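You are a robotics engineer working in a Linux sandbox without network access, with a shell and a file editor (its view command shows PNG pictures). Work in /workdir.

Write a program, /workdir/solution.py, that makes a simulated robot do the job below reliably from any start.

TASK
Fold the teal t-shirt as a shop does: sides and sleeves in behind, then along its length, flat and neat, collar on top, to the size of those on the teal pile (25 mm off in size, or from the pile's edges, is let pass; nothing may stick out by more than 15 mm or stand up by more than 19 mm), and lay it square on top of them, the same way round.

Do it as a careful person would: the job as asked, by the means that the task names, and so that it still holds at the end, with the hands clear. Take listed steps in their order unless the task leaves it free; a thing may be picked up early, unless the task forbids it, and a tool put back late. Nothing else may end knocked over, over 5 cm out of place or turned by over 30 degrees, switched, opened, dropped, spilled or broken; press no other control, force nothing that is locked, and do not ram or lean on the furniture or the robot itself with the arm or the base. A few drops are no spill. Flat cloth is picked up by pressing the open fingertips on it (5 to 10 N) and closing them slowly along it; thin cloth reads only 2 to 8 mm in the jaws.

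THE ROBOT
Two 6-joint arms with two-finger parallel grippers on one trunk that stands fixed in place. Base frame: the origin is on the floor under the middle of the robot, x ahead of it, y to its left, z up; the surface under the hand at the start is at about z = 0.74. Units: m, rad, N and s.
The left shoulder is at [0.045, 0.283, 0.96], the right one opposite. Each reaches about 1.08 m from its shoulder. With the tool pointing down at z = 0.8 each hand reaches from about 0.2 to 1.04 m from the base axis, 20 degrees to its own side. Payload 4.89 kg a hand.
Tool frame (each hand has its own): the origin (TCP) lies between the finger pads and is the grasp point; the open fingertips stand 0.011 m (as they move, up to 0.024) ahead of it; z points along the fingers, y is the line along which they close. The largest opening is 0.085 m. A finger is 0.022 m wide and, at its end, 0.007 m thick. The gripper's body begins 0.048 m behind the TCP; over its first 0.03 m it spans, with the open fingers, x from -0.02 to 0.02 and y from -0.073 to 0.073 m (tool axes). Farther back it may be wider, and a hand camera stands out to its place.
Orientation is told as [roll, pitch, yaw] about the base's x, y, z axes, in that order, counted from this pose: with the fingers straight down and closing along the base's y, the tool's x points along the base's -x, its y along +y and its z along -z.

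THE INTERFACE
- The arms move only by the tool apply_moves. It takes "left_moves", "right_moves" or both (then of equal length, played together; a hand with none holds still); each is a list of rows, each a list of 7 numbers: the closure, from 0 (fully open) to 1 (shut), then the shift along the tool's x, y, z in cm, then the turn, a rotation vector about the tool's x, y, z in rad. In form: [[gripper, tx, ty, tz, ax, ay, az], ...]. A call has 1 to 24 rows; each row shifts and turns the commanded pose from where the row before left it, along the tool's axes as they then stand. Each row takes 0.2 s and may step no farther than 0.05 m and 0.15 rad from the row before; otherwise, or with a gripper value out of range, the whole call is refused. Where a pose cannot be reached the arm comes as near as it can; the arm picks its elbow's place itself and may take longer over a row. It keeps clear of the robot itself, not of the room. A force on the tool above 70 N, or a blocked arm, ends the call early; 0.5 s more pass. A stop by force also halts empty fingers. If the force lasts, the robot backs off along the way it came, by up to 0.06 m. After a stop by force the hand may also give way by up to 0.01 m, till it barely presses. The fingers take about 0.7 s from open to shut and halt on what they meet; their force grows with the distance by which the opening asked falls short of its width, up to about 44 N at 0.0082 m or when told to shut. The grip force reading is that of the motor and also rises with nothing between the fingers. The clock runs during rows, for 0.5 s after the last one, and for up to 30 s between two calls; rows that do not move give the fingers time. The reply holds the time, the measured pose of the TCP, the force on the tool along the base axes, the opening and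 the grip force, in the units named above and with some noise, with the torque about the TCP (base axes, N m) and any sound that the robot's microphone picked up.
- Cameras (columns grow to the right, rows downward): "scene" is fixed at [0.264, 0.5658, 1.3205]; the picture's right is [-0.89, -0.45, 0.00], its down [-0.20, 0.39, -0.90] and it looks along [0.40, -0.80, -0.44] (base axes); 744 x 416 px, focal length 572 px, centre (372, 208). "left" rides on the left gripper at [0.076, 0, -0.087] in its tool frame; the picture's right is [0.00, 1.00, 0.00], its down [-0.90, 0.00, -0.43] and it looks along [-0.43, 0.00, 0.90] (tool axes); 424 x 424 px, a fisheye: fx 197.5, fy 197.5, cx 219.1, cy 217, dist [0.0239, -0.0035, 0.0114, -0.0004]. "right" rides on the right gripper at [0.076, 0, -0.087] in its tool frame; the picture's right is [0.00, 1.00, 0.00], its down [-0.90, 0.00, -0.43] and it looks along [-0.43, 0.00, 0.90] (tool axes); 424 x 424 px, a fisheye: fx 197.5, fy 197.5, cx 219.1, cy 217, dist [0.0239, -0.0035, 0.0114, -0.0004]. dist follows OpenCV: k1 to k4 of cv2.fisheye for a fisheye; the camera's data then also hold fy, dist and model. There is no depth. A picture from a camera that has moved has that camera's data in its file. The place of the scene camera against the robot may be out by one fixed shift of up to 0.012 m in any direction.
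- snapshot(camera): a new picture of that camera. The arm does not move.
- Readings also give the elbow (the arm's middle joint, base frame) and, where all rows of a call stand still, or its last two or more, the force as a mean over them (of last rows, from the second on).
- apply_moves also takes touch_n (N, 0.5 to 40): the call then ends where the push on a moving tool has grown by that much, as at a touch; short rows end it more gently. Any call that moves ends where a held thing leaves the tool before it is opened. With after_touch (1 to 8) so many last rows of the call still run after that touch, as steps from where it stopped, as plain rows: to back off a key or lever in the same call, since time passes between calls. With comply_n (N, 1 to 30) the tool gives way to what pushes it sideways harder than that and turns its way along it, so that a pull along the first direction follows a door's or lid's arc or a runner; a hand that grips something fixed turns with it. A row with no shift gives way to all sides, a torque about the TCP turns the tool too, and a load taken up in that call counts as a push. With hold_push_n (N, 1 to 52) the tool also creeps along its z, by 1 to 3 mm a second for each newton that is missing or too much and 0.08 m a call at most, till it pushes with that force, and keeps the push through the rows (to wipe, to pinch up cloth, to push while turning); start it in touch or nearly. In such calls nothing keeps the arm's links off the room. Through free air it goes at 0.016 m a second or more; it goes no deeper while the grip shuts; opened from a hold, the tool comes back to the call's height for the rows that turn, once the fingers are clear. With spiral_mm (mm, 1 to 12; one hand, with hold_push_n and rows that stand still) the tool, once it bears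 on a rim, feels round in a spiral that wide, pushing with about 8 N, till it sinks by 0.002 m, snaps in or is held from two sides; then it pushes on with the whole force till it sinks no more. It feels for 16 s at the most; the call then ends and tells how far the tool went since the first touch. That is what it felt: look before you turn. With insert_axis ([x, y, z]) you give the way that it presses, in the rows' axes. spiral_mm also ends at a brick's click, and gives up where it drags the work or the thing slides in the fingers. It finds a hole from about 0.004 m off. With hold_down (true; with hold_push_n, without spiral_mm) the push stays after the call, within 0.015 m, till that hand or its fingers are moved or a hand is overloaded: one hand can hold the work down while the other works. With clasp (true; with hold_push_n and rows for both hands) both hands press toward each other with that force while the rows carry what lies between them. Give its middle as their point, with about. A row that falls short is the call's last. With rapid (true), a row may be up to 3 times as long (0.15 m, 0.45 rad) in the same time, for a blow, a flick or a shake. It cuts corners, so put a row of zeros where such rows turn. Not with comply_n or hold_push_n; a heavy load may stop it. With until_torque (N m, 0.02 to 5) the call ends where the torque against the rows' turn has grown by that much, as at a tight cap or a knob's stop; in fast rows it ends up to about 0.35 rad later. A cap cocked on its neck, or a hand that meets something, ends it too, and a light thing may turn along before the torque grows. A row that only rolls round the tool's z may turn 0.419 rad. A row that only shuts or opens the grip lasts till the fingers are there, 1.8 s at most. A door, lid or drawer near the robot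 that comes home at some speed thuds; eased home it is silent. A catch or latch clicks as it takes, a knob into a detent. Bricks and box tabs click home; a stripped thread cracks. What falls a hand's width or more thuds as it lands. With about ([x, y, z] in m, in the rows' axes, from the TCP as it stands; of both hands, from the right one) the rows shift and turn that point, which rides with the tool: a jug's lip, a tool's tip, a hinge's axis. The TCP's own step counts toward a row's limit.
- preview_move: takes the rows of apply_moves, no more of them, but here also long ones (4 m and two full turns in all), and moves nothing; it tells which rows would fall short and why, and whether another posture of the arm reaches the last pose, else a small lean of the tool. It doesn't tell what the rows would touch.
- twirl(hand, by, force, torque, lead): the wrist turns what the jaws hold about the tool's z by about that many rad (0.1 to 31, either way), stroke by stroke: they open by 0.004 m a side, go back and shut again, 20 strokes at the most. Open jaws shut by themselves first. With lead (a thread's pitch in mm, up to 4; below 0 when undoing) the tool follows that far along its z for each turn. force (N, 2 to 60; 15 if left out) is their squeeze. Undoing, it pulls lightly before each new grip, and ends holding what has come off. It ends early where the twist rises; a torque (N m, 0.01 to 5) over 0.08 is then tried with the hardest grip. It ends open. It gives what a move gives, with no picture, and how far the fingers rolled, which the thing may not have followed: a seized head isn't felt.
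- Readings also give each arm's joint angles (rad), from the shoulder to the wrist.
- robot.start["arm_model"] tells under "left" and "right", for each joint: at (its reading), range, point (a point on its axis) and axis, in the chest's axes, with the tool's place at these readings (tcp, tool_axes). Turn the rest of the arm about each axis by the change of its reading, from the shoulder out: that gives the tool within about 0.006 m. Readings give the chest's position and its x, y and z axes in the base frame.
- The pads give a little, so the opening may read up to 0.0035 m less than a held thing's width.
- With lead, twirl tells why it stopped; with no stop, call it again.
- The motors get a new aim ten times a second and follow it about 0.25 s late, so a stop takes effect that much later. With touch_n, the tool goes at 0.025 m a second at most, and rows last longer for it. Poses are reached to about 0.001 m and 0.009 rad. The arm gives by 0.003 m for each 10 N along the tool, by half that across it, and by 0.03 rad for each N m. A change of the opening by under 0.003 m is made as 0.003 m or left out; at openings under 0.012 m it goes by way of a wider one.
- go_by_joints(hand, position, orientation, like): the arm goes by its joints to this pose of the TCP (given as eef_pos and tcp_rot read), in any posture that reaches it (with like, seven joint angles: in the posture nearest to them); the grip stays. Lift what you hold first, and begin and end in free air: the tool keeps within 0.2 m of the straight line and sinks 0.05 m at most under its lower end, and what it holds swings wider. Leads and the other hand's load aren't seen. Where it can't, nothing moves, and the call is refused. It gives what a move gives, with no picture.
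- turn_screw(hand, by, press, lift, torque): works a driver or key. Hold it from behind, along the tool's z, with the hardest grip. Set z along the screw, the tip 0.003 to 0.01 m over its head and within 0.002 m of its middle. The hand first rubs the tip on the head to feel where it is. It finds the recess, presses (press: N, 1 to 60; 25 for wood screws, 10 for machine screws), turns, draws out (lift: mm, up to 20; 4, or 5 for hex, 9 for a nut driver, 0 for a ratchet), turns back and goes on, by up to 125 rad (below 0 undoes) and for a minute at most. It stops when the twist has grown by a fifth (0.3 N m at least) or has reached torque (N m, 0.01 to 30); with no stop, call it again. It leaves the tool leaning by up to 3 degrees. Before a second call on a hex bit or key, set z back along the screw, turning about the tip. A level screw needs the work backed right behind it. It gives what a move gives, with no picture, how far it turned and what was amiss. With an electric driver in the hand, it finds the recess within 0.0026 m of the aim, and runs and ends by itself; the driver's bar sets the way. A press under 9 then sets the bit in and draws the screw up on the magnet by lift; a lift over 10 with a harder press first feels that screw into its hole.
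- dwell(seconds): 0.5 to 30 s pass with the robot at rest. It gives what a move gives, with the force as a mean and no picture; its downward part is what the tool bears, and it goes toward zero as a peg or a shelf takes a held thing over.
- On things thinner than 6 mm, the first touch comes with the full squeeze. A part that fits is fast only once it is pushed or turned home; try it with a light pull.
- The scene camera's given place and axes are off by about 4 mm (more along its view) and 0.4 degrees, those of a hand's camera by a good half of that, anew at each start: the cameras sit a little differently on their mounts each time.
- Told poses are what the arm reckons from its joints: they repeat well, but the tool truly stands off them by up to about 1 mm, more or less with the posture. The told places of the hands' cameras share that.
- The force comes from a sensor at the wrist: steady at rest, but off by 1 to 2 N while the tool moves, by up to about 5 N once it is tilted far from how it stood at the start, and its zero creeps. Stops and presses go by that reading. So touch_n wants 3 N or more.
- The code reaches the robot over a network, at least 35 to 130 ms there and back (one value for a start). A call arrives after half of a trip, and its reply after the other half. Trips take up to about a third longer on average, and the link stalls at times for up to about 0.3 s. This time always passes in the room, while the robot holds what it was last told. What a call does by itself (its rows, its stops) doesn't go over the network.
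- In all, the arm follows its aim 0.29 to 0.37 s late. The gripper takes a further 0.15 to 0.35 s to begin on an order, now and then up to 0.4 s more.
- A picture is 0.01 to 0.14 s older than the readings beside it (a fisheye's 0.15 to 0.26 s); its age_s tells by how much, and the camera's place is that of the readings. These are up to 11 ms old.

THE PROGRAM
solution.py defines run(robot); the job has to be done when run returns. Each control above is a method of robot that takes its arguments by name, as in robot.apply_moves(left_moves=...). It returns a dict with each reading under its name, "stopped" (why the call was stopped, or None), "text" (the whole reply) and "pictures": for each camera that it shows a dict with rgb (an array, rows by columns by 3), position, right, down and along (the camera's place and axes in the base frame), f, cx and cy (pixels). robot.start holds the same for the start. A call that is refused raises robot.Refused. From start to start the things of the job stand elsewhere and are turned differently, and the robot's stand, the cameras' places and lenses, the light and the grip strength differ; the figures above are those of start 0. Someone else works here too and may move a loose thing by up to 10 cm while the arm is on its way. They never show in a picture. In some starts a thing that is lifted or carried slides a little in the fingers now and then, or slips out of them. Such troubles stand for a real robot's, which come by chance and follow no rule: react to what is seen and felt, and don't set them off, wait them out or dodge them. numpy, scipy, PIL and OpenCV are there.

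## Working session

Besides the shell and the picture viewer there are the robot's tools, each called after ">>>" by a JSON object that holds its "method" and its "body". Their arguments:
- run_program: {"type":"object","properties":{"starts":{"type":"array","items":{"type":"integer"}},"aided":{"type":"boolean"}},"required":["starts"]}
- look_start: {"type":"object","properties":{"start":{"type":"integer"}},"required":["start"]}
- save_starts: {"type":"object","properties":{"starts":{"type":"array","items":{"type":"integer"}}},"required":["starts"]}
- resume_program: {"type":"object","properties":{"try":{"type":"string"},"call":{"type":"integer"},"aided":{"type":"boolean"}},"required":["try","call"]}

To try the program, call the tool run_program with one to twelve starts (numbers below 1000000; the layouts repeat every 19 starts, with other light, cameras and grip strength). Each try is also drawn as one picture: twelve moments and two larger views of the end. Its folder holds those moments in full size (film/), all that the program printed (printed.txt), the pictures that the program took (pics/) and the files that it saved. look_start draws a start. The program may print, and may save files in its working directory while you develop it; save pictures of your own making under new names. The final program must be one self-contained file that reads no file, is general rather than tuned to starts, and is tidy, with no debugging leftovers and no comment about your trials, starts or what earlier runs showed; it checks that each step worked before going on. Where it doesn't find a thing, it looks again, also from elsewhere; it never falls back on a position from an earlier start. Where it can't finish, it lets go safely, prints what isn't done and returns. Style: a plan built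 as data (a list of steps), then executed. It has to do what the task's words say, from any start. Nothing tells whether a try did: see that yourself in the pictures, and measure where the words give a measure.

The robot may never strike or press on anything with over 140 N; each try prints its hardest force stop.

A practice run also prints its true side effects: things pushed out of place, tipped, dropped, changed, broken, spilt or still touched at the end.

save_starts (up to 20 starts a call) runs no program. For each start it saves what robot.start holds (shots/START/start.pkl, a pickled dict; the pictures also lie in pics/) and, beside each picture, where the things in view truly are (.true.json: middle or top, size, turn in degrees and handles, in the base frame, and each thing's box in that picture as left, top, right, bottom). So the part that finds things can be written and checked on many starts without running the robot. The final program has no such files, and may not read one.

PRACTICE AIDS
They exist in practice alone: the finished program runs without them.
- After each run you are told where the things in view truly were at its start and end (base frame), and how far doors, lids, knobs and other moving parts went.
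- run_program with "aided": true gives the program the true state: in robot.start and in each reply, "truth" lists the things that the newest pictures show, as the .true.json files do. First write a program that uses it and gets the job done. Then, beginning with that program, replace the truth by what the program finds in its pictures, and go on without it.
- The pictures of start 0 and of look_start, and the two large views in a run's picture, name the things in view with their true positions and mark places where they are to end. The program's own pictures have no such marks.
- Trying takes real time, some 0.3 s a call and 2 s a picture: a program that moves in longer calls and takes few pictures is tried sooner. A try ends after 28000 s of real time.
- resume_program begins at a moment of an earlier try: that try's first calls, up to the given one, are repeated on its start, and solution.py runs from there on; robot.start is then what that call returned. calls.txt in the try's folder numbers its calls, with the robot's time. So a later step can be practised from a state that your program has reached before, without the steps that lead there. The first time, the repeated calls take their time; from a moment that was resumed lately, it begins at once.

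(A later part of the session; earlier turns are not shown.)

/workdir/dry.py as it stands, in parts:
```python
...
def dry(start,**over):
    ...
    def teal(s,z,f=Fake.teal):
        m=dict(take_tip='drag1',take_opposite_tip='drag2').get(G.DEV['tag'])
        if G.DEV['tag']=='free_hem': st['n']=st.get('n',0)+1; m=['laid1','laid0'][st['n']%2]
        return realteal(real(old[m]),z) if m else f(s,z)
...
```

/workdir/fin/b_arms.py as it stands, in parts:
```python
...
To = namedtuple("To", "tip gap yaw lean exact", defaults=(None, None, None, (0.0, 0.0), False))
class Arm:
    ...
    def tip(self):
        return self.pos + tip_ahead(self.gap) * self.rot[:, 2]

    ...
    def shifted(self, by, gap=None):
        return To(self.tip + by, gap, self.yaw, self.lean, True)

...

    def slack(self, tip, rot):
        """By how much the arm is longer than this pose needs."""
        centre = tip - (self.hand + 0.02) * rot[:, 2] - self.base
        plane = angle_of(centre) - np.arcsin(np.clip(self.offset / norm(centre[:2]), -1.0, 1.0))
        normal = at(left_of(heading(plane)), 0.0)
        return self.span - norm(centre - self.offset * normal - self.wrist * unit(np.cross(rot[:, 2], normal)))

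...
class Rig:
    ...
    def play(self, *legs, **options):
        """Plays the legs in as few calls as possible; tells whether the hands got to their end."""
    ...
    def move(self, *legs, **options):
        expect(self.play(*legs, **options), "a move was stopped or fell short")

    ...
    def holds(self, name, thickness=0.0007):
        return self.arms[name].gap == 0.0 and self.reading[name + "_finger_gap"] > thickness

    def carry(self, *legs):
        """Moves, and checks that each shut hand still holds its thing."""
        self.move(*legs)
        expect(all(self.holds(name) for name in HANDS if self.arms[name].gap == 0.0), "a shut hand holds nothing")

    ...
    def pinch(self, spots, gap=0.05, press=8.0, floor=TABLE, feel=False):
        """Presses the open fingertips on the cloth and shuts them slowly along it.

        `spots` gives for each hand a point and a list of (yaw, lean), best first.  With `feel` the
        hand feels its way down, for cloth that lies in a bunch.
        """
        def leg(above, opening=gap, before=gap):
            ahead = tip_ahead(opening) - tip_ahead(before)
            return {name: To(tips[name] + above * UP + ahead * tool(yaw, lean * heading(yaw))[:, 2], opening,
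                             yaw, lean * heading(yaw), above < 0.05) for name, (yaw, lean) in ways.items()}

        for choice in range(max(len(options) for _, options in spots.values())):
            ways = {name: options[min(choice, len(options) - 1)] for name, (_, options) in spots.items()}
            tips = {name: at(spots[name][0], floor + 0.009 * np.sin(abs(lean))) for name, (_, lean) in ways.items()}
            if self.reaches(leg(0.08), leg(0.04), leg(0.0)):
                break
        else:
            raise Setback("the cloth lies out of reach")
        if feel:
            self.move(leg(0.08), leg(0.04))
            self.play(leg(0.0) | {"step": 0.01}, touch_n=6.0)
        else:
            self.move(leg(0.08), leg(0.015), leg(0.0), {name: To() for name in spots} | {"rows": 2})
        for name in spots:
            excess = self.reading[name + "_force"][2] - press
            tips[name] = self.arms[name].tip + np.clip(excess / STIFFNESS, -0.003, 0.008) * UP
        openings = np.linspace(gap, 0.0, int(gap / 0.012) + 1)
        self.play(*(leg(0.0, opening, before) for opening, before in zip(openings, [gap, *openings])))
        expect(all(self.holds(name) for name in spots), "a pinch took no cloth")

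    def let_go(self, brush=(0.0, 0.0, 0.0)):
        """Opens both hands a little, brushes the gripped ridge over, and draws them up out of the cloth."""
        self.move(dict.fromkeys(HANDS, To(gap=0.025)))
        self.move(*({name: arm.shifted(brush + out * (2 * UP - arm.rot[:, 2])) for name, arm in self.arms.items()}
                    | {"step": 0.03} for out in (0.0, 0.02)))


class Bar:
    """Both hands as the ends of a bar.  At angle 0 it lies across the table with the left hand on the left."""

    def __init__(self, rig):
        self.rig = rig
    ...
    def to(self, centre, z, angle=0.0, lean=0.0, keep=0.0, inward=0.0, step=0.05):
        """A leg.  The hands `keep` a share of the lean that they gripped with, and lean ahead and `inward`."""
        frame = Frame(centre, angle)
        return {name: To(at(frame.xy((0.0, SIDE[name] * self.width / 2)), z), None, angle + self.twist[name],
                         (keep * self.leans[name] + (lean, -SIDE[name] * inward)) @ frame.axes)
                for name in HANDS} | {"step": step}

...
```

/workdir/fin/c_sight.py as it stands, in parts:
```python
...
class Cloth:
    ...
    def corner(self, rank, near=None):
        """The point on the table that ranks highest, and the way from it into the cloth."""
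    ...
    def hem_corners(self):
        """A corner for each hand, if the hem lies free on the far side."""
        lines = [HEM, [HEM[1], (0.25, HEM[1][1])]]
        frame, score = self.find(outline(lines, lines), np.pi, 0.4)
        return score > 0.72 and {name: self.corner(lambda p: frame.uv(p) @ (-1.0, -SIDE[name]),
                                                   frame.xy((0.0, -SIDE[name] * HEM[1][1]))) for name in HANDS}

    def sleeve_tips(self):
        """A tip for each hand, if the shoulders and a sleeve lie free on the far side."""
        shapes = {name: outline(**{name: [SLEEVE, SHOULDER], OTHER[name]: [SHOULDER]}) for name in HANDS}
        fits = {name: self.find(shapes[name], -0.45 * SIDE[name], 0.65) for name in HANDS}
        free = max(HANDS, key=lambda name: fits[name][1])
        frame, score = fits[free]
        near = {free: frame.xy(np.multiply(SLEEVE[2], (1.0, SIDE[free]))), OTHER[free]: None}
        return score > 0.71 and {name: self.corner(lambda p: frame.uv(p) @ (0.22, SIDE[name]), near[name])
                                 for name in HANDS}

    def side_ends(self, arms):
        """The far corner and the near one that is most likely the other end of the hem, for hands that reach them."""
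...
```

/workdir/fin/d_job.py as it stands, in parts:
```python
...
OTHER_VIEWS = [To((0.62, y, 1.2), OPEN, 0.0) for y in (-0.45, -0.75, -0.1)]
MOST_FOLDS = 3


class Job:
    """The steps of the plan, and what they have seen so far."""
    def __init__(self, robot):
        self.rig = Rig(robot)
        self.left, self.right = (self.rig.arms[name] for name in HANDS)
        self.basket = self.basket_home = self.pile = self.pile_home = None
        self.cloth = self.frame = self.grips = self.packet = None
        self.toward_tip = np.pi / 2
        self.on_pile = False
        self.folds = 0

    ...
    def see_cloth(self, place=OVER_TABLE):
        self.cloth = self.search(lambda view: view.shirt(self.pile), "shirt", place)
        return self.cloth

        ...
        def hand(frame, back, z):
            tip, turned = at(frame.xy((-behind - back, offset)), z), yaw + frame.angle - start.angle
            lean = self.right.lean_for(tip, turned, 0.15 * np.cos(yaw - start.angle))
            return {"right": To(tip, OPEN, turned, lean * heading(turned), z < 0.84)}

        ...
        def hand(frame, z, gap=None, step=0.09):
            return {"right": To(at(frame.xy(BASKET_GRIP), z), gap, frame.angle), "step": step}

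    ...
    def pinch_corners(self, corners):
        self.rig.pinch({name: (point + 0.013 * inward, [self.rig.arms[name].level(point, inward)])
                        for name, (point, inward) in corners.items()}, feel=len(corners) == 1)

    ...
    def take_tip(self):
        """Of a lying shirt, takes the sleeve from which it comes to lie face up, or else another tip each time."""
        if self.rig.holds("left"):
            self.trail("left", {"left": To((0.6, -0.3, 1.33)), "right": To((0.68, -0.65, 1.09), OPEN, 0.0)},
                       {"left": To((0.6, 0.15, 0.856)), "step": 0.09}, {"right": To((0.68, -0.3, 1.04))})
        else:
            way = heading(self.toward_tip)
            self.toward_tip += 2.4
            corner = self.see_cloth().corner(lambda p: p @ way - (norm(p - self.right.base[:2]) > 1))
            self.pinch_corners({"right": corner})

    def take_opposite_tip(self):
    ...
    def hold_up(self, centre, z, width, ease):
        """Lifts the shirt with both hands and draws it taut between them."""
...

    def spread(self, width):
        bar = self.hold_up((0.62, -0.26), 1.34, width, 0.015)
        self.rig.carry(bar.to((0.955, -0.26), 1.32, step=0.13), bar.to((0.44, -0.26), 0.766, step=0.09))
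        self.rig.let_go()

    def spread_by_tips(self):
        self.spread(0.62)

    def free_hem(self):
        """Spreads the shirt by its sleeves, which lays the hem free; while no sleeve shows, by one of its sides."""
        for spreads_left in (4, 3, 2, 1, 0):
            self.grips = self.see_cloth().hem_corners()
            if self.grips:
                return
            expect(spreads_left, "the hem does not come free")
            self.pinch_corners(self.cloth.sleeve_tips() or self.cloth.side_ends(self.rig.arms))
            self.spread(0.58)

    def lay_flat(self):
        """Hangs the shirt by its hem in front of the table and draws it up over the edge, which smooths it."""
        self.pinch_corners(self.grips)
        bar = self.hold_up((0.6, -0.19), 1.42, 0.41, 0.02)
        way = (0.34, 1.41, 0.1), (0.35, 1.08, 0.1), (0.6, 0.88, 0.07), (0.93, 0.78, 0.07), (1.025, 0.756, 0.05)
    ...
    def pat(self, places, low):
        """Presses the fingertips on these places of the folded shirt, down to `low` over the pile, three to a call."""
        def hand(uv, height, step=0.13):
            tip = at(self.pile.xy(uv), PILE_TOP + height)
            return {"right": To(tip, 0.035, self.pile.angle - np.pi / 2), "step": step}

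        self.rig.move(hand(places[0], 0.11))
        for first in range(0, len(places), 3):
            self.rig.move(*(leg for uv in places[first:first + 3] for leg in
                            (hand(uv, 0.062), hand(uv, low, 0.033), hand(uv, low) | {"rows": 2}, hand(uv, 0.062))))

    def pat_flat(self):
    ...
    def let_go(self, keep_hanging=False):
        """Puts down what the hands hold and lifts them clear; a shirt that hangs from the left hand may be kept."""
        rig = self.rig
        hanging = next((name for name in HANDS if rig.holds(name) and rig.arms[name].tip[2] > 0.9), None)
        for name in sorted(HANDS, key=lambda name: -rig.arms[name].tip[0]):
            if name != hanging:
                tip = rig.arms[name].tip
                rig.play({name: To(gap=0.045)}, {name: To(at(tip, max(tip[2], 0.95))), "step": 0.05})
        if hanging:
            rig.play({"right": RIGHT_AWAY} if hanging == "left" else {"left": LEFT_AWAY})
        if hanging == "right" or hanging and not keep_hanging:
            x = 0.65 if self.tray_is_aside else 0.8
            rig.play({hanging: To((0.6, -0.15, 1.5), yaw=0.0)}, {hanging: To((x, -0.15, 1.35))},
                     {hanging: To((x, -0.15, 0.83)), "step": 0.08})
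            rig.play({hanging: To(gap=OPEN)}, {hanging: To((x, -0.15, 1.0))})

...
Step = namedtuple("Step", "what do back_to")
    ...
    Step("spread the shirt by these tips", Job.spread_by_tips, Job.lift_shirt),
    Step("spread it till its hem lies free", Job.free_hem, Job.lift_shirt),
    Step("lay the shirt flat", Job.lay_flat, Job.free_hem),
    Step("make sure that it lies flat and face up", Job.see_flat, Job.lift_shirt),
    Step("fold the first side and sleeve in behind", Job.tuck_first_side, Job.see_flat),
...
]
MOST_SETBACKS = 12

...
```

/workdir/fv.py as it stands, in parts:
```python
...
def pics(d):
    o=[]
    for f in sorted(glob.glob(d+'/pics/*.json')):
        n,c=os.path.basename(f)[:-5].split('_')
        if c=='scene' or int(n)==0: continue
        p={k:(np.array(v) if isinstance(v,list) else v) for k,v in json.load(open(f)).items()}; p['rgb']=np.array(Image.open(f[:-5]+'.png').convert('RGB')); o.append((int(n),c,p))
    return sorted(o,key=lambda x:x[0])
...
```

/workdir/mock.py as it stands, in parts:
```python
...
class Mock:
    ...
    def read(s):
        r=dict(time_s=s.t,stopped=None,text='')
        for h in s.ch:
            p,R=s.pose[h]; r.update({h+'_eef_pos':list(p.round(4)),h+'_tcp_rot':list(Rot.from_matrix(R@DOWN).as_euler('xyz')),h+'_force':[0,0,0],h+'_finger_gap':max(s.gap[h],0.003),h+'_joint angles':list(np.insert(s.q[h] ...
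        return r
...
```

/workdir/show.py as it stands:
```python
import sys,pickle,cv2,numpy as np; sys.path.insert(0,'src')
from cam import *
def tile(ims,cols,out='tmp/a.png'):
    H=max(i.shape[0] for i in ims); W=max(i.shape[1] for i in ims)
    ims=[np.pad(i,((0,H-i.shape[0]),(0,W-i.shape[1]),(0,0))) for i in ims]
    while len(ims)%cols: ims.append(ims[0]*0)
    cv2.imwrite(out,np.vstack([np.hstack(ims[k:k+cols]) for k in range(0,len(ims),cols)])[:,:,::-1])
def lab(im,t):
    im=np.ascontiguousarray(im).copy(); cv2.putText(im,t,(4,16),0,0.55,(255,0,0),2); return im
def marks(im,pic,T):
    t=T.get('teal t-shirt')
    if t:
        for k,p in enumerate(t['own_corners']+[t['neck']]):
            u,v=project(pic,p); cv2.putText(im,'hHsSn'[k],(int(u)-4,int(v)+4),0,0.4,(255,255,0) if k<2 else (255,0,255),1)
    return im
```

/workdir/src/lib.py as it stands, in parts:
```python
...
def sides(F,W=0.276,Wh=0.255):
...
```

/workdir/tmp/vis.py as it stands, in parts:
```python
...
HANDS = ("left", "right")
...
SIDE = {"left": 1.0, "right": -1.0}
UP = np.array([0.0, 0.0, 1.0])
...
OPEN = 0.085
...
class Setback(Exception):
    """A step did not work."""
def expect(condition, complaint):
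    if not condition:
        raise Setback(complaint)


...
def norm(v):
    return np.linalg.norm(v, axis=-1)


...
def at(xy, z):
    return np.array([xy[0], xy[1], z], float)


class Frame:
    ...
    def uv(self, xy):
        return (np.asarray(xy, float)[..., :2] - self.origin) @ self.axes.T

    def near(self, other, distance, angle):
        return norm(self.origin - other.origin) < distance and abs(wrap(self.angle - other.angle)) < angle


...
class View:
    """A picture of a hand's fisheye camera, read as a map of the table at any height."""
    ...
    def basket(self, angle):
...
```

```bash
cd /workdir && cp -r fin tmp/fin_034 && python3 - <<'E'
def sub(f, a, b):
    s = open(f).read(); assert s.count(a) == 1, (f, a[:60], s.count(a)); open(f, 'w').write(s.replace(a, b))
B, C, D = 'fin/b_arms.py', 'fin/c_sight.py', 'fin/d_job.py'
sub(B, '''self.arms[name].gap == 0.0 and self.reading[name + "_finger_gap"] > thickness''',
       '''self.arms[name].gap == 0.0 and thickness < self.reading[name + "_finger_gap"] < 0.025''')
sub(B, '''        self.play(*(leg(0.0, opening, before) for opening, before in zip(openings, [gap, *openings])))
''', '''        shutting = [leg(0.0, opening, before) for opening, before in zip(openings, [gap, *openings])]
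        if not self.play(*shutting):
            self.play(*shutting)
''')
sub(B, '''        """Opens both hands a little, brushes the gripped ridge over, and draws them up out of the cloth."""
        self.move(dict.fromkeys(HANDS, To(gap=0.025)))
        self.move(*({name: arm.shifted(brush + out * (2 * UP - arm.rot[:, 2])) for name, arm in self.arms.items()}
                    | {"step": 0.03} for out in (0.0, 0.02)))
''', '''        """Opens both hands a little, brushes the gripped ridge over, and draws them up out of the cloth.

        They then open wide and rise straight, so that cloth which clings to a finger drops where it was.
        """
        self.play(dict.fromkeys(HANDS, To(gap=0.025)))
        self.play(*({name: arm.shifted(brush + out * (2 * UP - arm.rot[:, 2])) for name, arm in self.arms.items()}
                    | {"step": 0.03} for out in (0.0, 0.02)))
        self.play(dict.fromkeys(HANDS, To(gap=OPEN)),
                  {name: To(arm.tip + 0.24 * UP, lean=arm.lean) for name, arm in self.arms.items()} | {"step": 0.08})
''')
sub(C, '''    def sleeve_tips(self):
        """A tip for each hand, if the shoulders and a sleeve lie free on the far side."""
''', '''    def sleeve_tips(self, arms):
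        """A tip within reach of each hand, if the shoulders and a sleeve lie free on the far side."""
''')
sub(C, '''        return score > 0.71 and {name: self.corner(lambda p: frame.uv(p) @ (0.22, SIDE[name]), near[name])
                                 for name in HANDS}
''', '''        return score > 0.71 and {name: self.corner(lambda p: frame.uv(p) @ (0.22, SIDE[name]) - arm.too_far(p),
                                                   near[name]) for name, arm in arms.items()}
''')
sub(B, '''    def slack(self, tip, rot):''', '''    def too_far(self, points):
        return norm(points - self.base[:2]) > 0.995

    def slack(self, tip, rot):''')
sub(D, '''            corner = self.see_cloth().corner(lambda p: p @ way - (norm(p - self.right.base[:2]) > 1))
            self.pinch_corners({"right": corner})
''', '''            self.pinch_corners({"right": self.see_cloth().corner(lambda p: p @ way - self.right.too_far(p))})
''')
sub(D, '''    def spread(self, width):
        bar = self.hold_up((0.62, -0.26), 1.34, width, 0.015)
        self.rig.carry(bar.to((0.955, -0.26), 1.32, step=0.13), bar.to((0.44, -0.26), 0.766, step=0.09))
        self.rig.let_go()

    def spread_by_tips(self):
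        self.spread(0.62)

    def free_hem(self):
        """Spreads the shirt by its sleeves, which lays the hem free; while no sleeve shows, by one of its sides."""
        for spreads_left in (4, 3, 2, 1, 0):
            self.grips = self.see_cloth().hem_corners()
            if self.grips:
                return
            expect(spreads_left, "the hem does not come free")
            self.pinch_corners(self.cloth.sleeve_tips() or self.cloth.side_ends(self.rig.arms))
            self.spread(0.58)

    def lay_flat(self):
        """Hangs the shirt by its hem in front of the table and draws it up over the edge, which smooths it."""
        self.pinch_corners(self.grips)
''', '''    def spread(self, bar):
        """Lets the hanging shirt down at the far side and draws it out toward the robot."""
        self.rig.carry(bar.to((0.955, -0.26), 1.32, step=0.13), bar.to((0.44, -0.26), 0.766, step=0.09))
        self.rig.let_go()

    def spread_by_tips(self):
        self.spread(self.hold_up((0.62, -0.26), 1.34, 0.62, 0.015))

    def take_hem(self):
        """Spreads the shirt by its sleeves, which lays the hem free; while no sleeve shows, by one of its sides.

        A side that is no longer than the hem when it is taut is taken to be the hem.
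        """
        for _ in range(MOST_SPREADS):
            hem = self.see_cloth().hem_corners()
            sleeves = not hem and self.cloth.sleeve_tips(self.rig.arms)
            self.pinch_corners(hem or sleeves or self.cloth.side_ends(self.rig.arms))
            if hem:
                return
            bar = self.hold_up((0.62, -0.26), 1.34, 0.58, 0.015)
            if not sleeves and bar.width < 0.45:
                return
            self.spread(bar)
        raise Setback("the hem does not come free")

    def lay_flat(self):
        """Hangs the shirt by its hem in front of the table and draws it up over the edge, which smooths it."""
''')
sub(D, 'MOST_FOLDS = 3\n', 'MOST_SPREADS = 6\nMOST_FOLDS = 3\n')
sub(D, 'self.cloth = self.frame = self.grips = self.packet = None', 'self.cloth = self.frame = self.packet = None')
sub(D, '''    Step("spread it till its hem lies free", Job.free_hem, Job.lift_shirt),
    Step("lay the shirt flat", Job.lay_flat, Job.free_hem),
''', '''    Step("spread it further and take it by its hem", Job.take_hem, Job.lift_shirt),
    Step("lay the shirt flat", Job.lay_flat, Job.take_hem),
''')
sub(D, '''            self.rig.move(*(leg for uv in places[first:first + 3] for leg in
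                            (hand(uv, 0.062), hand(uv, low, 0.033), hand(uv, low) | {"rows": 2}, hand(uv, 0.062))))
''', '''            legs = [leg for uv in places[first:first + 3] for leg in
                    (hand(uv, 0.062), hand(uv, low, 0.033), hand(uv, low) | {"rows": 2}, hand(uv, 0.062))]
            if not self.rig.play(*legs):
                self.rig.move({"right": self.right.shifted(0.06 * UP)})
''')
sub(D, '''                rig.play({name: To(gap=0.045)}, {name: To(at(tip, max(tip[2], 0.95))), "step": 0.05})
''', '''                rig.play({name: To(gap=0.045)}, {name: To(at(tip, max(tip[2], 0.95))), "step": 0.05},
                         {name: To(gap=OPEN)})
''')
sub(D, 'MOST_SETBACKS = 12', 'MOST_SETBACKS = 14')
E
sed -i "s/'free_hem'/'take_hem'/" dry.py; grep -n "free_hem" fin/*.py dry.py *.py | head
cat > fin/x0.py <<'E'
def configure(robot, key):
    global MOST_SETBACKS
    DEV['limit'] = 700; MOST_SETBACKS = 8
E
./mk x0 && python3 dry.py 7 2>&1 | tail -30; awk 'length>120' fin/[abcd]_*.py
```

```text
g2.py:7:    if t in('take_tip','take_opposite_tip','free_hem','see_flat','see_first_side','see_strip') and i>=int((sys.argv+[0])[2]):
solution.py:856:    def free_hem(self):
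solution.py:1037:    Step("spread it till its hem lies free", Job.free_hem, Job.lift_shirt),
solution.py:1038:    Step("lay the shirt flat", Job.lay_flat, Job.free_hem),
t10.py:5:        if t not in('see_sleeves','free_hem'): continue
t16.py:6:        if 'SNAP free_hem' not in l: continue
== start 7
fold_onto_pile t 148.5  [] 0 near 0.152 (5, ((0.8), (-0.25), (0.83)), ((0.95), (-0.25), (0.83)))
fold_onto_pile t 150.6  [] 0 near 0.152 (0, ((0.8), (-0.25), (0.75)), ((0.95), (-0.25), (0.75)))
fold_onto_pile t 151.5  [] 0 near 0.157 (0, ((0.79), (-0.25), (0.76)), ((0.95), (-0.25), (0.76)))
fold_onto_pile t 152.8  [] 0 near 0.157 (0, ((0.79), (-0.25), (0.76)), ((0.95), (-0.25), (0.76)))
fold_onto_pile t 154.3  [] 0 near 0.133 (3, ((0.79), (-0.24), (1.05)), ((0.95), (-0.25), (1.05)))
fold_onto_pile t 156.2  [] 0 near 0.145 (0, ((0.79), (-0.25), (0.94)), ((0.95), (-0.25), (0.94)))
fold_onto_pile t 158.3  [] 0 near 0.170 (0, ((0.79), (-0.25), (0.75)), ((0.96), (-0.25), (0.75)))
fold_onto_pile t 163.8  [] 0 near 0.134 (8, ((0.77), (-0.2), (1.06)), ((0.94), (-0.23), (1.06)))
fold_onto_pile t 166.5  [] 0 near 0.184 (9, ((0.37), (0.04), (0.83)), ((0.37), (-0.15), (0.83)))
fold_onto_pile t 167.4  [] 0 near 0.184 (0, ((0.37), (0.04), (0.83)), ((0.37), (-0.15), (0.83)))
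fold_onto_pile t 168.9  [] 0 near 0.184 (1, ((0.34), (0.04), (0.83)), ((0.34), (-0.15), (0.84)))
fold_onto_pile t 170.4  [] 0 near 0.188 (3, ((0.34), (0.04), (1.12)), ((0.34), (-0.15), (1.12)))
end 320.1000000000004
```

```bash
cd /workdir && ./mk && cp solution.py tmp/sol_035.py && python3 -m pyflakes solution.py 2>&1 | head; grep -c "" solution.py; grep -n "grips\|free_hem" solution.py
```

```text
python3.13: No module named pyflakes
1092
```

>>> {"method": "run_program", "body": {"starts": [46,47,48,49,50,51]}}

```text
start 46: the program ran to its end; ended at 376 s after 166 calls; force stops 0; side effects: none; picture: runs/035_start46/film.png
truly, at the start (base frame, m): teal t-shirt middle [0.585, -0.038, 0.788], its own corners (two of the hem, then the upper outer ends) [[0.6, -0.131, 0.748], [0.565, -0.028, 0.746], [0.721, -0.108, 0.756], [0.53, -0.111, 0.745]], the middle of its top edge [0.61, 0.075, 0.748], 12% lying open; laundry basket middle [0.607, -0.028, 0.782], turned -86.0 degrees
truly, at the end (base frame, m): teal t-shirt middle [0.625, -0.805, 0.793], its own corners (two of the hem, then the upper outer ends) [[0.715, -0.717, 0.789], [0.748, -0.857, 0.786], [0.737, -0.806, 0.784], [0.728, -0.771, 0.791]], the middle of its top edge [0.821, -0.781, 0.773], 31% lying open
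truly, parts that move: label roll turns from 0 (shut) to 360 (open) degrees: 0 at the start, 0 to 0 on the way, 0 at the end

start 47: the program ran to its end; ended at 352 s after 164 calls; force stops 0; side effects: none; picture: runs/035_start47/film.png
truly, at the start (base frame, m): teal t-shirt middle [0.546, -0.011, 0.788], its own corners (two of the hem, then the upper outer ends) [[0.55, -0.106, 0.748], [0.528, 0.0, 0.746], [0.673, -0.097, 0.756], [0.483, -0.078, 0.745]], the middle of its top edge [0.584, 0.098, 0.748], 12% lying open; laundry basket middle [0.569, -0.004, 0.782], turned -93.0 degrees
truly, at the end (base frame, m): teal t-shirt middle [0.624, -0.822, 0.794], its own corners (two of the hem, then the upper outer ends) [[0.76, -0.754, 0.788], [0.736, -0.88, 0.79], [0.727, -0.813, 0.79], [0.716, -0.796, 0.792]], the middle of its top edge [0.818, -0.801, 0.785], 30% lying open
truly, parts that move: label roll turns from 0 (shut) to 360 (open) degrees: 0 at the start, 0 to 0 on the way, 0 at the end

start 48: the program ran to its end; ended at 375 s after 166 calls; force stops 0; side effects: none; picture: runs/035_start48/film.png
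truly, at the start (base frame, m): teal t-shirt middle [0.58, -0.017, 0.788], its own corners (two of the hem, then the upper outer ends) [[0.588, -0.111, 0.748], [0.561, -0.006, 0.746], [0.71, -0.097, 0.756], [0.52, -0.086, 0.745]], the middle of its top edge [0.613, 0.094, 0.748], 12% lying open; laundry basket middle [0.603, -0.009, 0.782], turned -90.0 degrees
truly, at the end (base frame, m): teal t-shirt middle [0.622, -0.804, 0.794], its own corners (two of the hem, then the upper outer ends) [[0.757, -0.732, 0.787], [0.748, -0.883, 0.788], [0.716, -0.816, 0.79], [0.706, -0.785, 0.791]], the middle of its top edge [0.809, -0.81, 0.785], 31% lying open
truly, parts that move: label roll turns from 0 (shut) to 360 (open) degrees: 0 at the start, 0 to 0 on the way, 0 at the end

start 49: the program ran to its end; ended at 371 s after 164 calls; force stops 0; side effects: none; picture: runs/035_start49/film.png
truly, at the start (base frame, m): teal t-shirt middle [0.599, -0.033, 0.788], its own corners (two of the hem, then the upper outer ends) [[0.606, -0.128, 0.748], [0.58, -0.022, 0.746], [0.728, -0.115, 0.756], [0.538, -0.102, 0.745]], the middle of its top edge [0.634, 0.077, 0.748], 12% lying open; laundry basket middle [0.622, -0.026, 0.782], turned -91.0 degrees
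truly, at the end (base frame, m): teal t-shirt middle [0.63, -0.786, 0.794], its own corners (two of the hem, then the upper outer ends) [[0.757, -0.7, 0.788], [0.736, -0.824, 0.79], [0.744, -0.798, 0.793], [0.722, -0.772, 0.795]], the middle of its top edge [0.825, -0.764, 0.779], 31% lying open
truly, parts that move: label roll turns from 0 (shut) to 360 (open) degrees: 0 at the start, 0 to 0 on the way, 0 at the end

start 50: the program ran to its end; ended at 518 s after 229 calls; force stops 0; side effects: none; picture: runs/035_start50/film.png
truly, at the start (base frame, m): teal t-shirt middle [0.594, -0.032, 0.788], its own corners (two of the hem, then the upper outer ends) [[0.604, -0.126, 0.748], [0.575, -0.022, 0.746], [0.725, -0.111, 0.756], [0.535, -0.102, 0.745]], the middle of its top edge [0.626, 0.079, 0.748], 12% lying open; laundry basket middle [0.617, -0.024, 0.782], turned -89.0 degrees
truly, at the end (base frame, m): teal t-shirt middle [0.643, -0.79, 0.795], its own corners (two of the hem, then the upper outer ends) [[0.77, -0.74, 0.788], [0.773, -0.839, 0.788], [0.744, -0.77, 0.787], [0.731, -0.757, 0.796]], the middle of its top edge [0.83, -0.742, 0.785], 30% lying open
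truly, parts that move: label roll turns from 0 (shut) to 360 (open) degrees: 0 at the start, 0 to 0 on the way, 0 at the end
Could not take a tip of the shirt: a pinch took no cloth.
Could not make sure that it lies flat and face up: the shirt does not lie face up.

start 51: the program ran to its end; ended at 420 s after 184 calls; force stops 0; side effects: none; picture: runs/035_start51/film.png
truly, at the start (base frame, m): teal t-shirt middle [0.588, -0.032, 0.788], its own corners (two of the hem, then the upper outer ends) [[0.581, -0.126, 0.748], [0.571, -0.018, 0.746], [0.704, -0.131, 0.756], [0.518, -0.091, 0.745]], the middle of its top edge [0.638, 0.073, 0.748], 12% lying open; laundry basket middle [0.612, -0.027, 0.782], turned -99.0 degrees
truly, at the end (base frame, m): teal t-shirt middle [0.637, -0.718, 0.794], its own corners (two of the hem, then the upper outer ends) [[0.776, -0.681, 0.787], [0.754, -0.76, 0.787], [0.732, -0.742, 0.796], [0.733, -0.697, 0.8]], the middle of its top edge [0.829, -0.713, 0.785], 30% lying open
truly, parts that move: label roll turns from 0 (shut) to 360 (open) degrees: 0 at the start, 0 to 0 on the way, 0 at the end
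Could not slide the basket aside: the basket is not where it should be.
```

```bash
cd /workdir; cat fv.py | head -40; python3 fv.py 035 2>&1 | cut -c1-260; ls runs/035_start46 runs/035_start46/film
```

```text
"""fv.py RUN : measures the packet from the pics of a final-build run"""
import sys,glob,json,os; sys.path.insert(0,'tmp'); import vis as V, numpy as np, cv2
from PIL import Image
from show import tile,lab
def pics(d):
    o=[]
    for f in sorted(glob.glob(d+'/pics/*.json')):
        n,c=os.path.basename(f)[:-5].split('_')
        if c=='scene' or int(n)==0: continue
        p={k:(np.array(v) if isinstance(v,list) else v) for k,v in json.load(open(f)).items()}; p['rgb']=np.array(Image.open(f[:-5]+'.png').convert('RGB')); o.append((int(n),c,p))
    return sorted(o,key=lambda x:x[0])
def triples(P):
    T=[];i=0
    while i<len(P)-2:
        a,b,c=[P[i+k][2]['position'] for k in range(3)]
        if all(abs(q[2]-1.167)<0.012 for q in (a,b,c)) and abs(np.linalg.norm(a-c)-0.16)<0.01 and abs(np.linalg.norm(a-b)-0.1)<0.01: T.append(i); i+=3
        else: i+=1
    return T
def pile_of(P,i):
    a,b,c=[P[i+k][2]['position'][:2]+(0.076,0) for k in range(3)]; f=V.Frame((a+c)/2,V.angle_of(c-a)-np.pi/2); return V.Frame(f.xy((-0.03,0)),f.angle)
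r=lambda a:(1000*np.ravel(a)).round().astype(int).tolist()
def draw(views,pile,k,name):
    res=0.001; uv=np.stack(np.mgrid[0.225:-0.225:-res,0.185:-0.185:-res],-1); xy=pile.xy(uv)
    c=views[1].sample(np.dstack([xy,np.full(xy.shape[:2],V.PILE_TOP+0.015)])); m=V.is_teal(c); mu=np.median(c[m],0); o=np.clip((c-mu)*2.0+mu*150/mu[1],0,255).astype('u1')
    H=np.zeros(o.shape,'u1'); ij=np.rint((np.array([0.225,0.185])-k.uv)/res).astype(int); ok=((ij>=0)&(ij<o.shape[:2])).all(1)
    col=cv2.applyColorMap(np.clip(k.heights[ok]/0.05*255,0,255).astype('u1')[:,None],cv2.COLORMAP_JET)[:,0,::-1]; H[ij[ok,0],ij[ok,1]]=col; H=np.where(H.any(2,keepdims=True),H,cv2.dilate(H,np.ones((2,2))))
    for im in (o,H): cv2.rectangle(im,(185-143,225-186),(185+143,225+186),(255,0,0) if im is o else (255,255,255),1)
    return lab(o,name),lab(H,'0-50 lvl %d top %d'%(1000*k.level,1000*(k.level+k.rise)))
if __name__=='__main__':
    A,B,C=[],[],[]
    for d in sorted(sum((glob.glob(f'runs/{x}_start*') for x in sys.argv[1].split(',')),[])):
        P=pics(d); T=triples(P)
        for n,i in enumerate(T):
            pile=pile_of(P,i); views=[V.View(P[i+k][2]) for k in range(3)]; near=pile.origin[1]>-0.4
            if not(near or i==T[-1] or len(sys.argv)>2): continue
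            k=V.Packet(views,pile)
            beyond=np.array([-k.outer.min(0),k.outer.max(0)])-V.PILE_SIZE/2; short=V.PILE_SIZE/2-np.percentile(k.uv[k.heights>k.level-0.013],(1,99),axis=0)*[[-1.],[1.]]-[(0.013,0.013),(0.04,0.013)]
            rows=[k.outer[np.abs(k.outer[:,0]-u)<0.005,1] for u in np.arange(-0.15,0.15,0.01)]; sides=np.array([(-w.min(),w.max()) for w in rows if len(w)])
            print(d[5:],'call',P[i][0],'laid ' if near else 'final','beyond',r(beyond),'short',r(short),'out',r((sides-np.median(sides,0)).max(0)),'lvl',r(k.level),'rise',r(k.rise),k.outline_faults())
            o,H=draw(views,pile,k,d[5:]+(' laid' if near else ' final'))
035_start46 call 134 laid  beyond [-2, -5, 8, 11] short [1, 4, -15, -8] out [2, 12] lvl [22] rise [16] []
035_start46 call 187 final beyond [10, -1, -9, 7] short [-14, 0, 4, -9] out [2, 3] lvl [21] rise [8] []
035_start47 call 133 laid  beyond [-2, -8, 6, 12] short [4, 10, 2, -12] out [7, 2] lvl [25] rise [13] []
035_start47 call 184 final beyond [4, 2, -5, 2] short [-9, -1, -2, -6] out [6, 3] lvl [21] rise [8] []
035_start48 call 134 laid  beyond [0, -1, 2, 16] short [-1, -2, 2, -15] out [3, 4] lvl [24] rise [13] []
035_start48 call 188 final beyond [4, 5, -8, 11] short [-10, -7, 9, -16] out [4, 3] lvl [19] rise [11] []
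035_start49 call 134 laid  beyond [7, 2, -1, 6] short [-2, 0, -13, -4] out [5, 4] lvl [25] rise [12] []
035_start49 call 184 final beyond [7, 6, -9, 7] short [-14, -5, 9, -9] out [8, 3] lvl [21] rise [8] []
035_start50 call 194 laid  beyond [6, -7, -6, 15] short [-3, 8, -2, -14] out [3, 9] lvl [30] rise [21] []
035_start50 call 257 final beyond [3, 6, -7, 0] short [-5, -8, -3, -2] out [5, 2] lvl [24] rise [15] []
035_start51 call 155 laid  beyond [-4, 0, -2, 6] short [7, 7, -4, 3] out [5, 5] lvl [24] rise [12] []
035_start51 call 208 final beyond [0, 6, -8, 0] short [-1, -1, -2, 1] out [5, 2] lvl [18] rise [10] []
runs/035_start46:
calls.txt
film
film.png
pics
printed.txt
solution.py

runs/035_start46/film:
00_0s.png
01_17s.png
02_43s.png
03_69s.png
04_86s.png
05_116s.png
06_139s.png
07_176s.png
08_213s.png
09_251s.png
10_321s.png
11_376s.png
```

View /workdir/runs/035_start46/film.png

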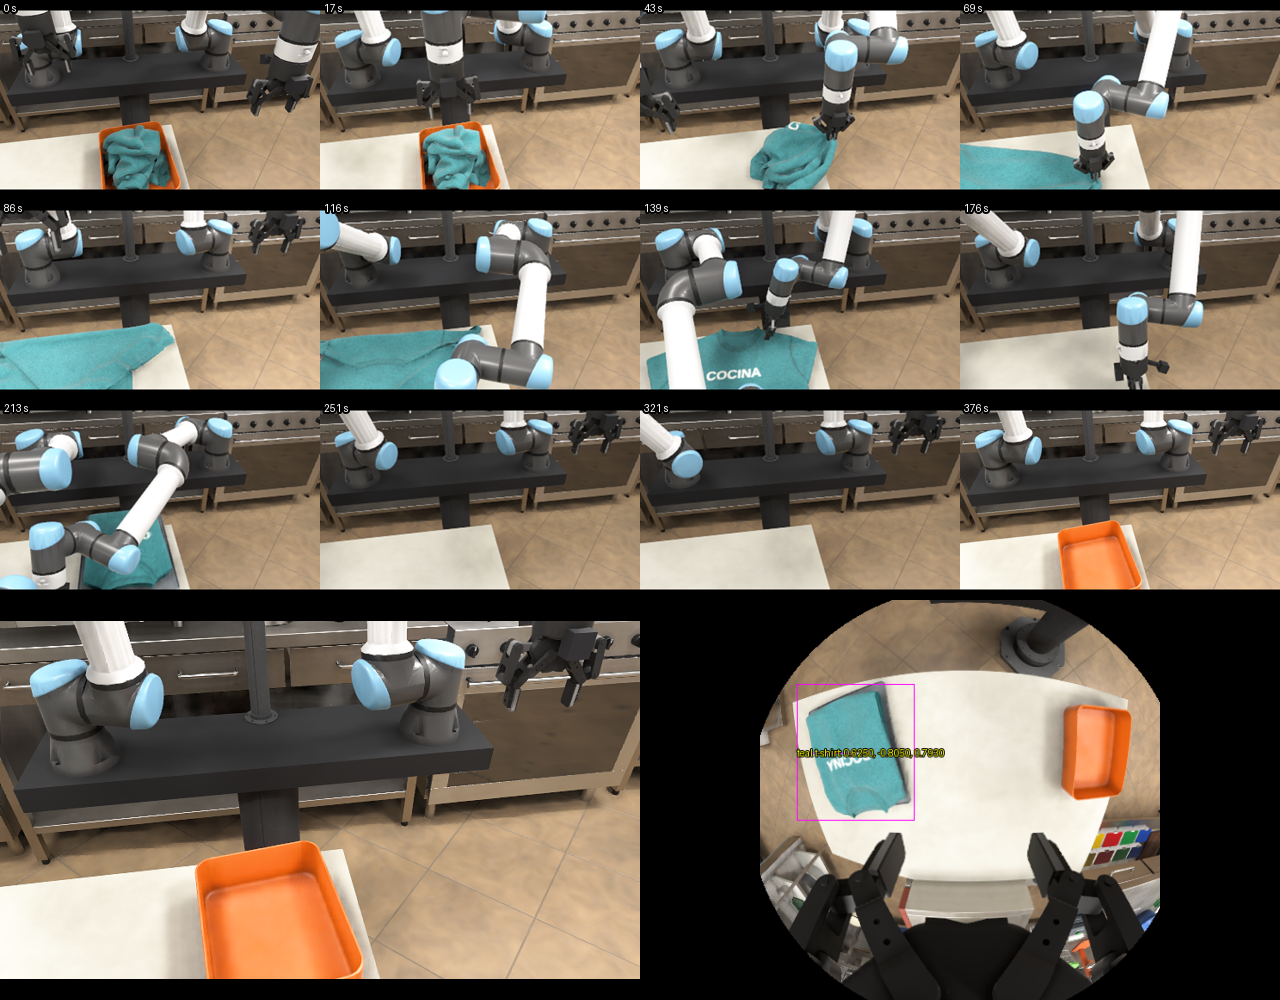

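View /workdir/tmp/a.png

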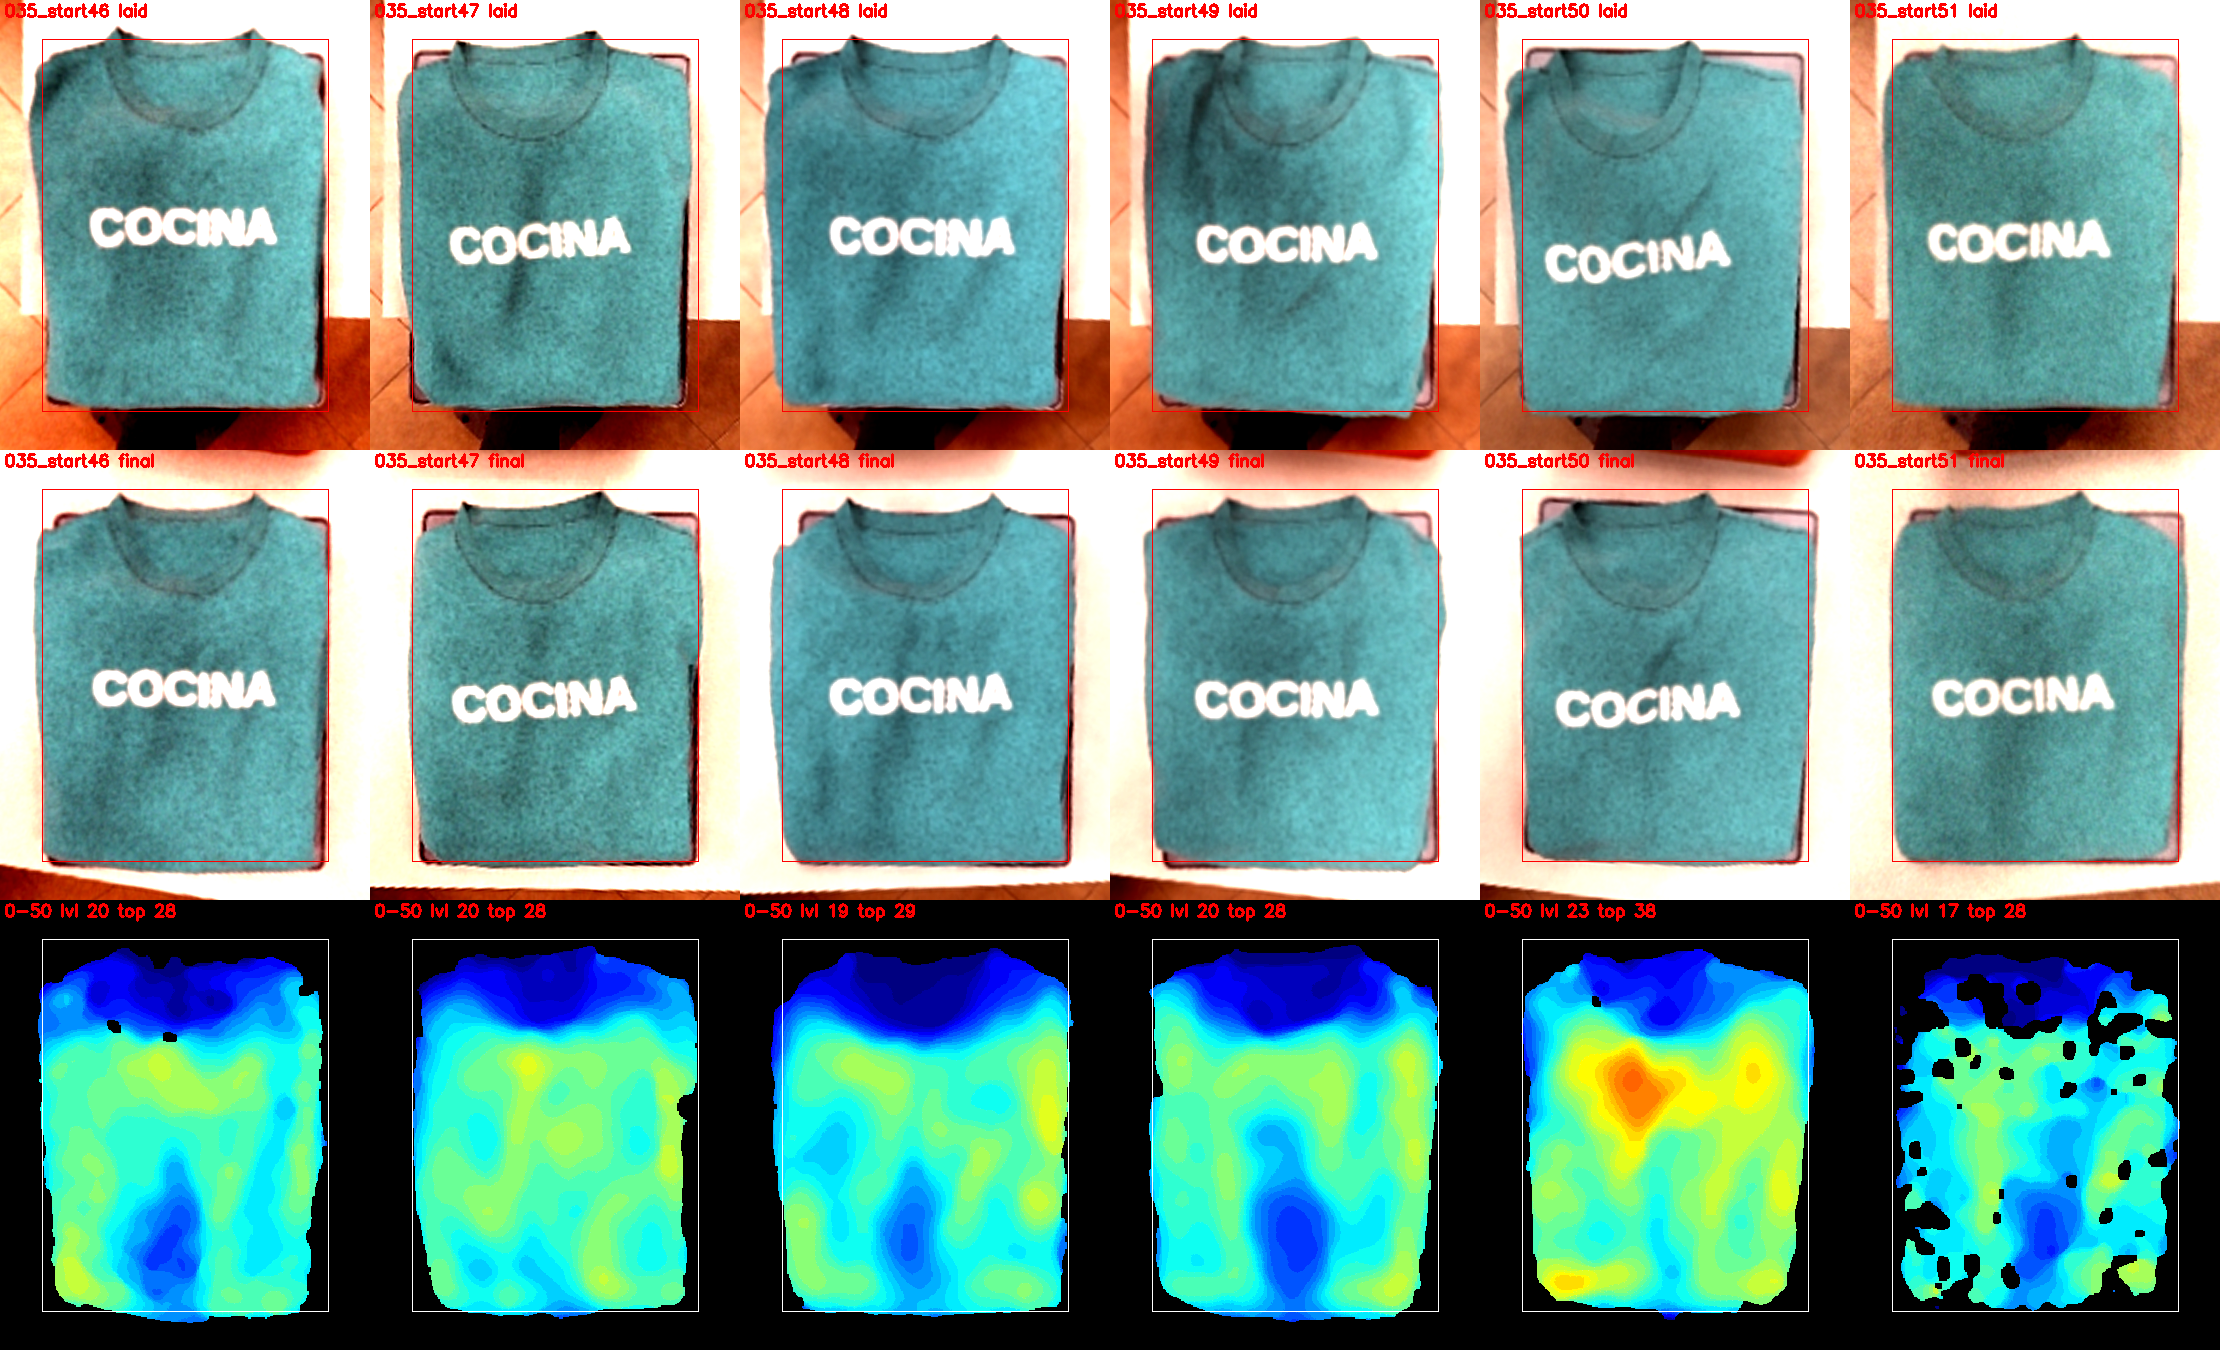

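```bash
cd /workdir && cat runs/035_start50/printed.txt runs/035_start51/printed.txt | cut -c1-300; cat fs.py; sed -n 20,50p runs/035_start51/calls.txt | tr '\n' ';'; ls runs/035_start51/pics | grep json | tr '\n' ' '
```

```text
Could not take a tip of the shirt: a pinch took no cloth.
Could not make sure that it lies flat and face up: the shirt does not lie face up.
Could not slide the basket aside: the basket is not where it should be.
"""fs.py RUN_startK [x0 x1 y0 y1]: orthos of all table-level looks of a final-build run"""
import sys; from fv import *
d='runs/'+sys.argv[1]; P=pics(d); T=triples(P); skip={i+k for i in T for k in range(3)}; ims=[]
sel=[int(x) for x in sys.argv[2].split(',')] if len(sys.argv)>2 else None
for i,(n,c,p) in enumerate(P):
    if i in skip or (sel and n not in sel) or (not sel and (p['position'][2]<1.2 or not -0.35<p['position'][1]<0)): continue
    res=0.0015 if sel else 0.0025; xy=np.stack(np.mgrid[1.2:0.3:-res,0.2:-0.7:-res],-1); o=V.View(p).sample(np.dstack([xy,np.full(xy.shape[:2],0.747)]))
    ims.append(lab(np.clip(o*1.3,0,255).astype('u1'),'%s %d %s'%(d[5:],n,c)))
tile(ims,3 if sel else 5)
20 30.2 s snapshot;21 35.2 s apply_moves;22 38.2 s apply_moves;23 40.2 s apply_moves;24 40.3 s snapshot;25 41.5 s apply_moves;26 43.1 s apply_moves;27 44.8 s apply_moves;28 48.1 s apply_moves;29 50.7 s apply_moves;30 52.0 s apply_moves;31 52.1 s snapshot;32 54.7 s apply_moves;33 57.1 s apply_moves;34 58.4 s apply_moves;35 61.2 s apply_moves;36 61.3 s snapshot;37 63.1 s apply_moves;38 64.8 s apply_moves;39 66.8 s apply_moves;40 68.1 s apply_moves;41 70.5 s apply_moves;42 71.8 s apply_moves;43 71.9 s snapshot;44 76.9 s apply_moves;45 77.1 s snapshot;46 77.3 s preview_move;47 78.8 s apply_moves;48 81.4 s apply_moves;49 88.3 s apply_moves;50 90.0 s apply_moves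;000_left.json 000_right.json 000_scene.json 002_right.json 004_right.json 007_right.json 015_right.json 023_right.json 025_left.json 030_right.json 039_right.json 046_right.json 055_right.json 058_right.json 067_left.json 082_right.json 096_right.json 110_right.json 122_right.json 133_right.json 136_right.json 143_right.json 155_right.json 157_right.json 159_right.json 162_right.json 168_right.json 171_right.json 173_right.json 175_right.json 189_right.json 192_right.json 194_right.json 208_right.json 210_right.json 212_right.json 214_right.json 222_right.json 
```

```bash
cd /workdir && python3 fs.py 035_start50; ls -la tmp/*.png | tail -5
```

```text
-rw-r--r-- 1 agent agent 3643608 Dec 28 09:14 tmp/c.png
-rw-r--r-- 1 agent agent 2851036 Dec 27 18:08 tmp/m0.png
-rw-r--r-- 1 agent agent 2759370 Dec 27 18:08 tmp/m1.png
-rw-r--r-- 1 agent agent 2636018 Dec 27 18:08 tmp/m2.png
-rw-r--r-- 1 agent agent  427361 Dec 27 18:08 tmp/m3.png
```

```bash
cd /workdir && cp tmp/a.png tmp/s50.png && python3 - <<'E'
import sys; from fv import *
d='runs/035_start51'; P={n:p for n,c,p in pics(d)}; ims=[]
for n in (2,30,39,46,55,214,222):
    p=P[n]; v=V.View(p); ang=0 if n in(2,30,222) else -np.pi/2; f=v.basket(ang)
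    print(n,p['position'].round(3),f and (f.origin.round(3),round(f.angle,3)))
    ims.append(lab(p['rgb'].copy(),'%d'%n))
tile(ims,4)
E
cp tmp/a.png tmp/s51.png
```

```text
2 [ 0.544 -0.45   1.297] (array([ 0.609, -0.03 ]), -0.156)
30 [ 0.467 -0.116  1.086] (array([ 0.608, -0.025]), -0.147)
39 [ 0.891 -0.648  1.08 ] (array([ 1.017, -0.712]), -1.58)
46 [ 0.9   -0.582  1.084] (array([ 1.017, -0.71 ]), -1.561)
55 [ 0.892 -0.648  1.081] (array([ 1.016, -0.778]), -1.561)
214 [ 0.889 -0.646  1.079] (array([ 1.015, -0.779]), -1.571)
222 [ 0.468 -0.113  1.085] (array([ 0.606, -0.024]), -0.147)
```

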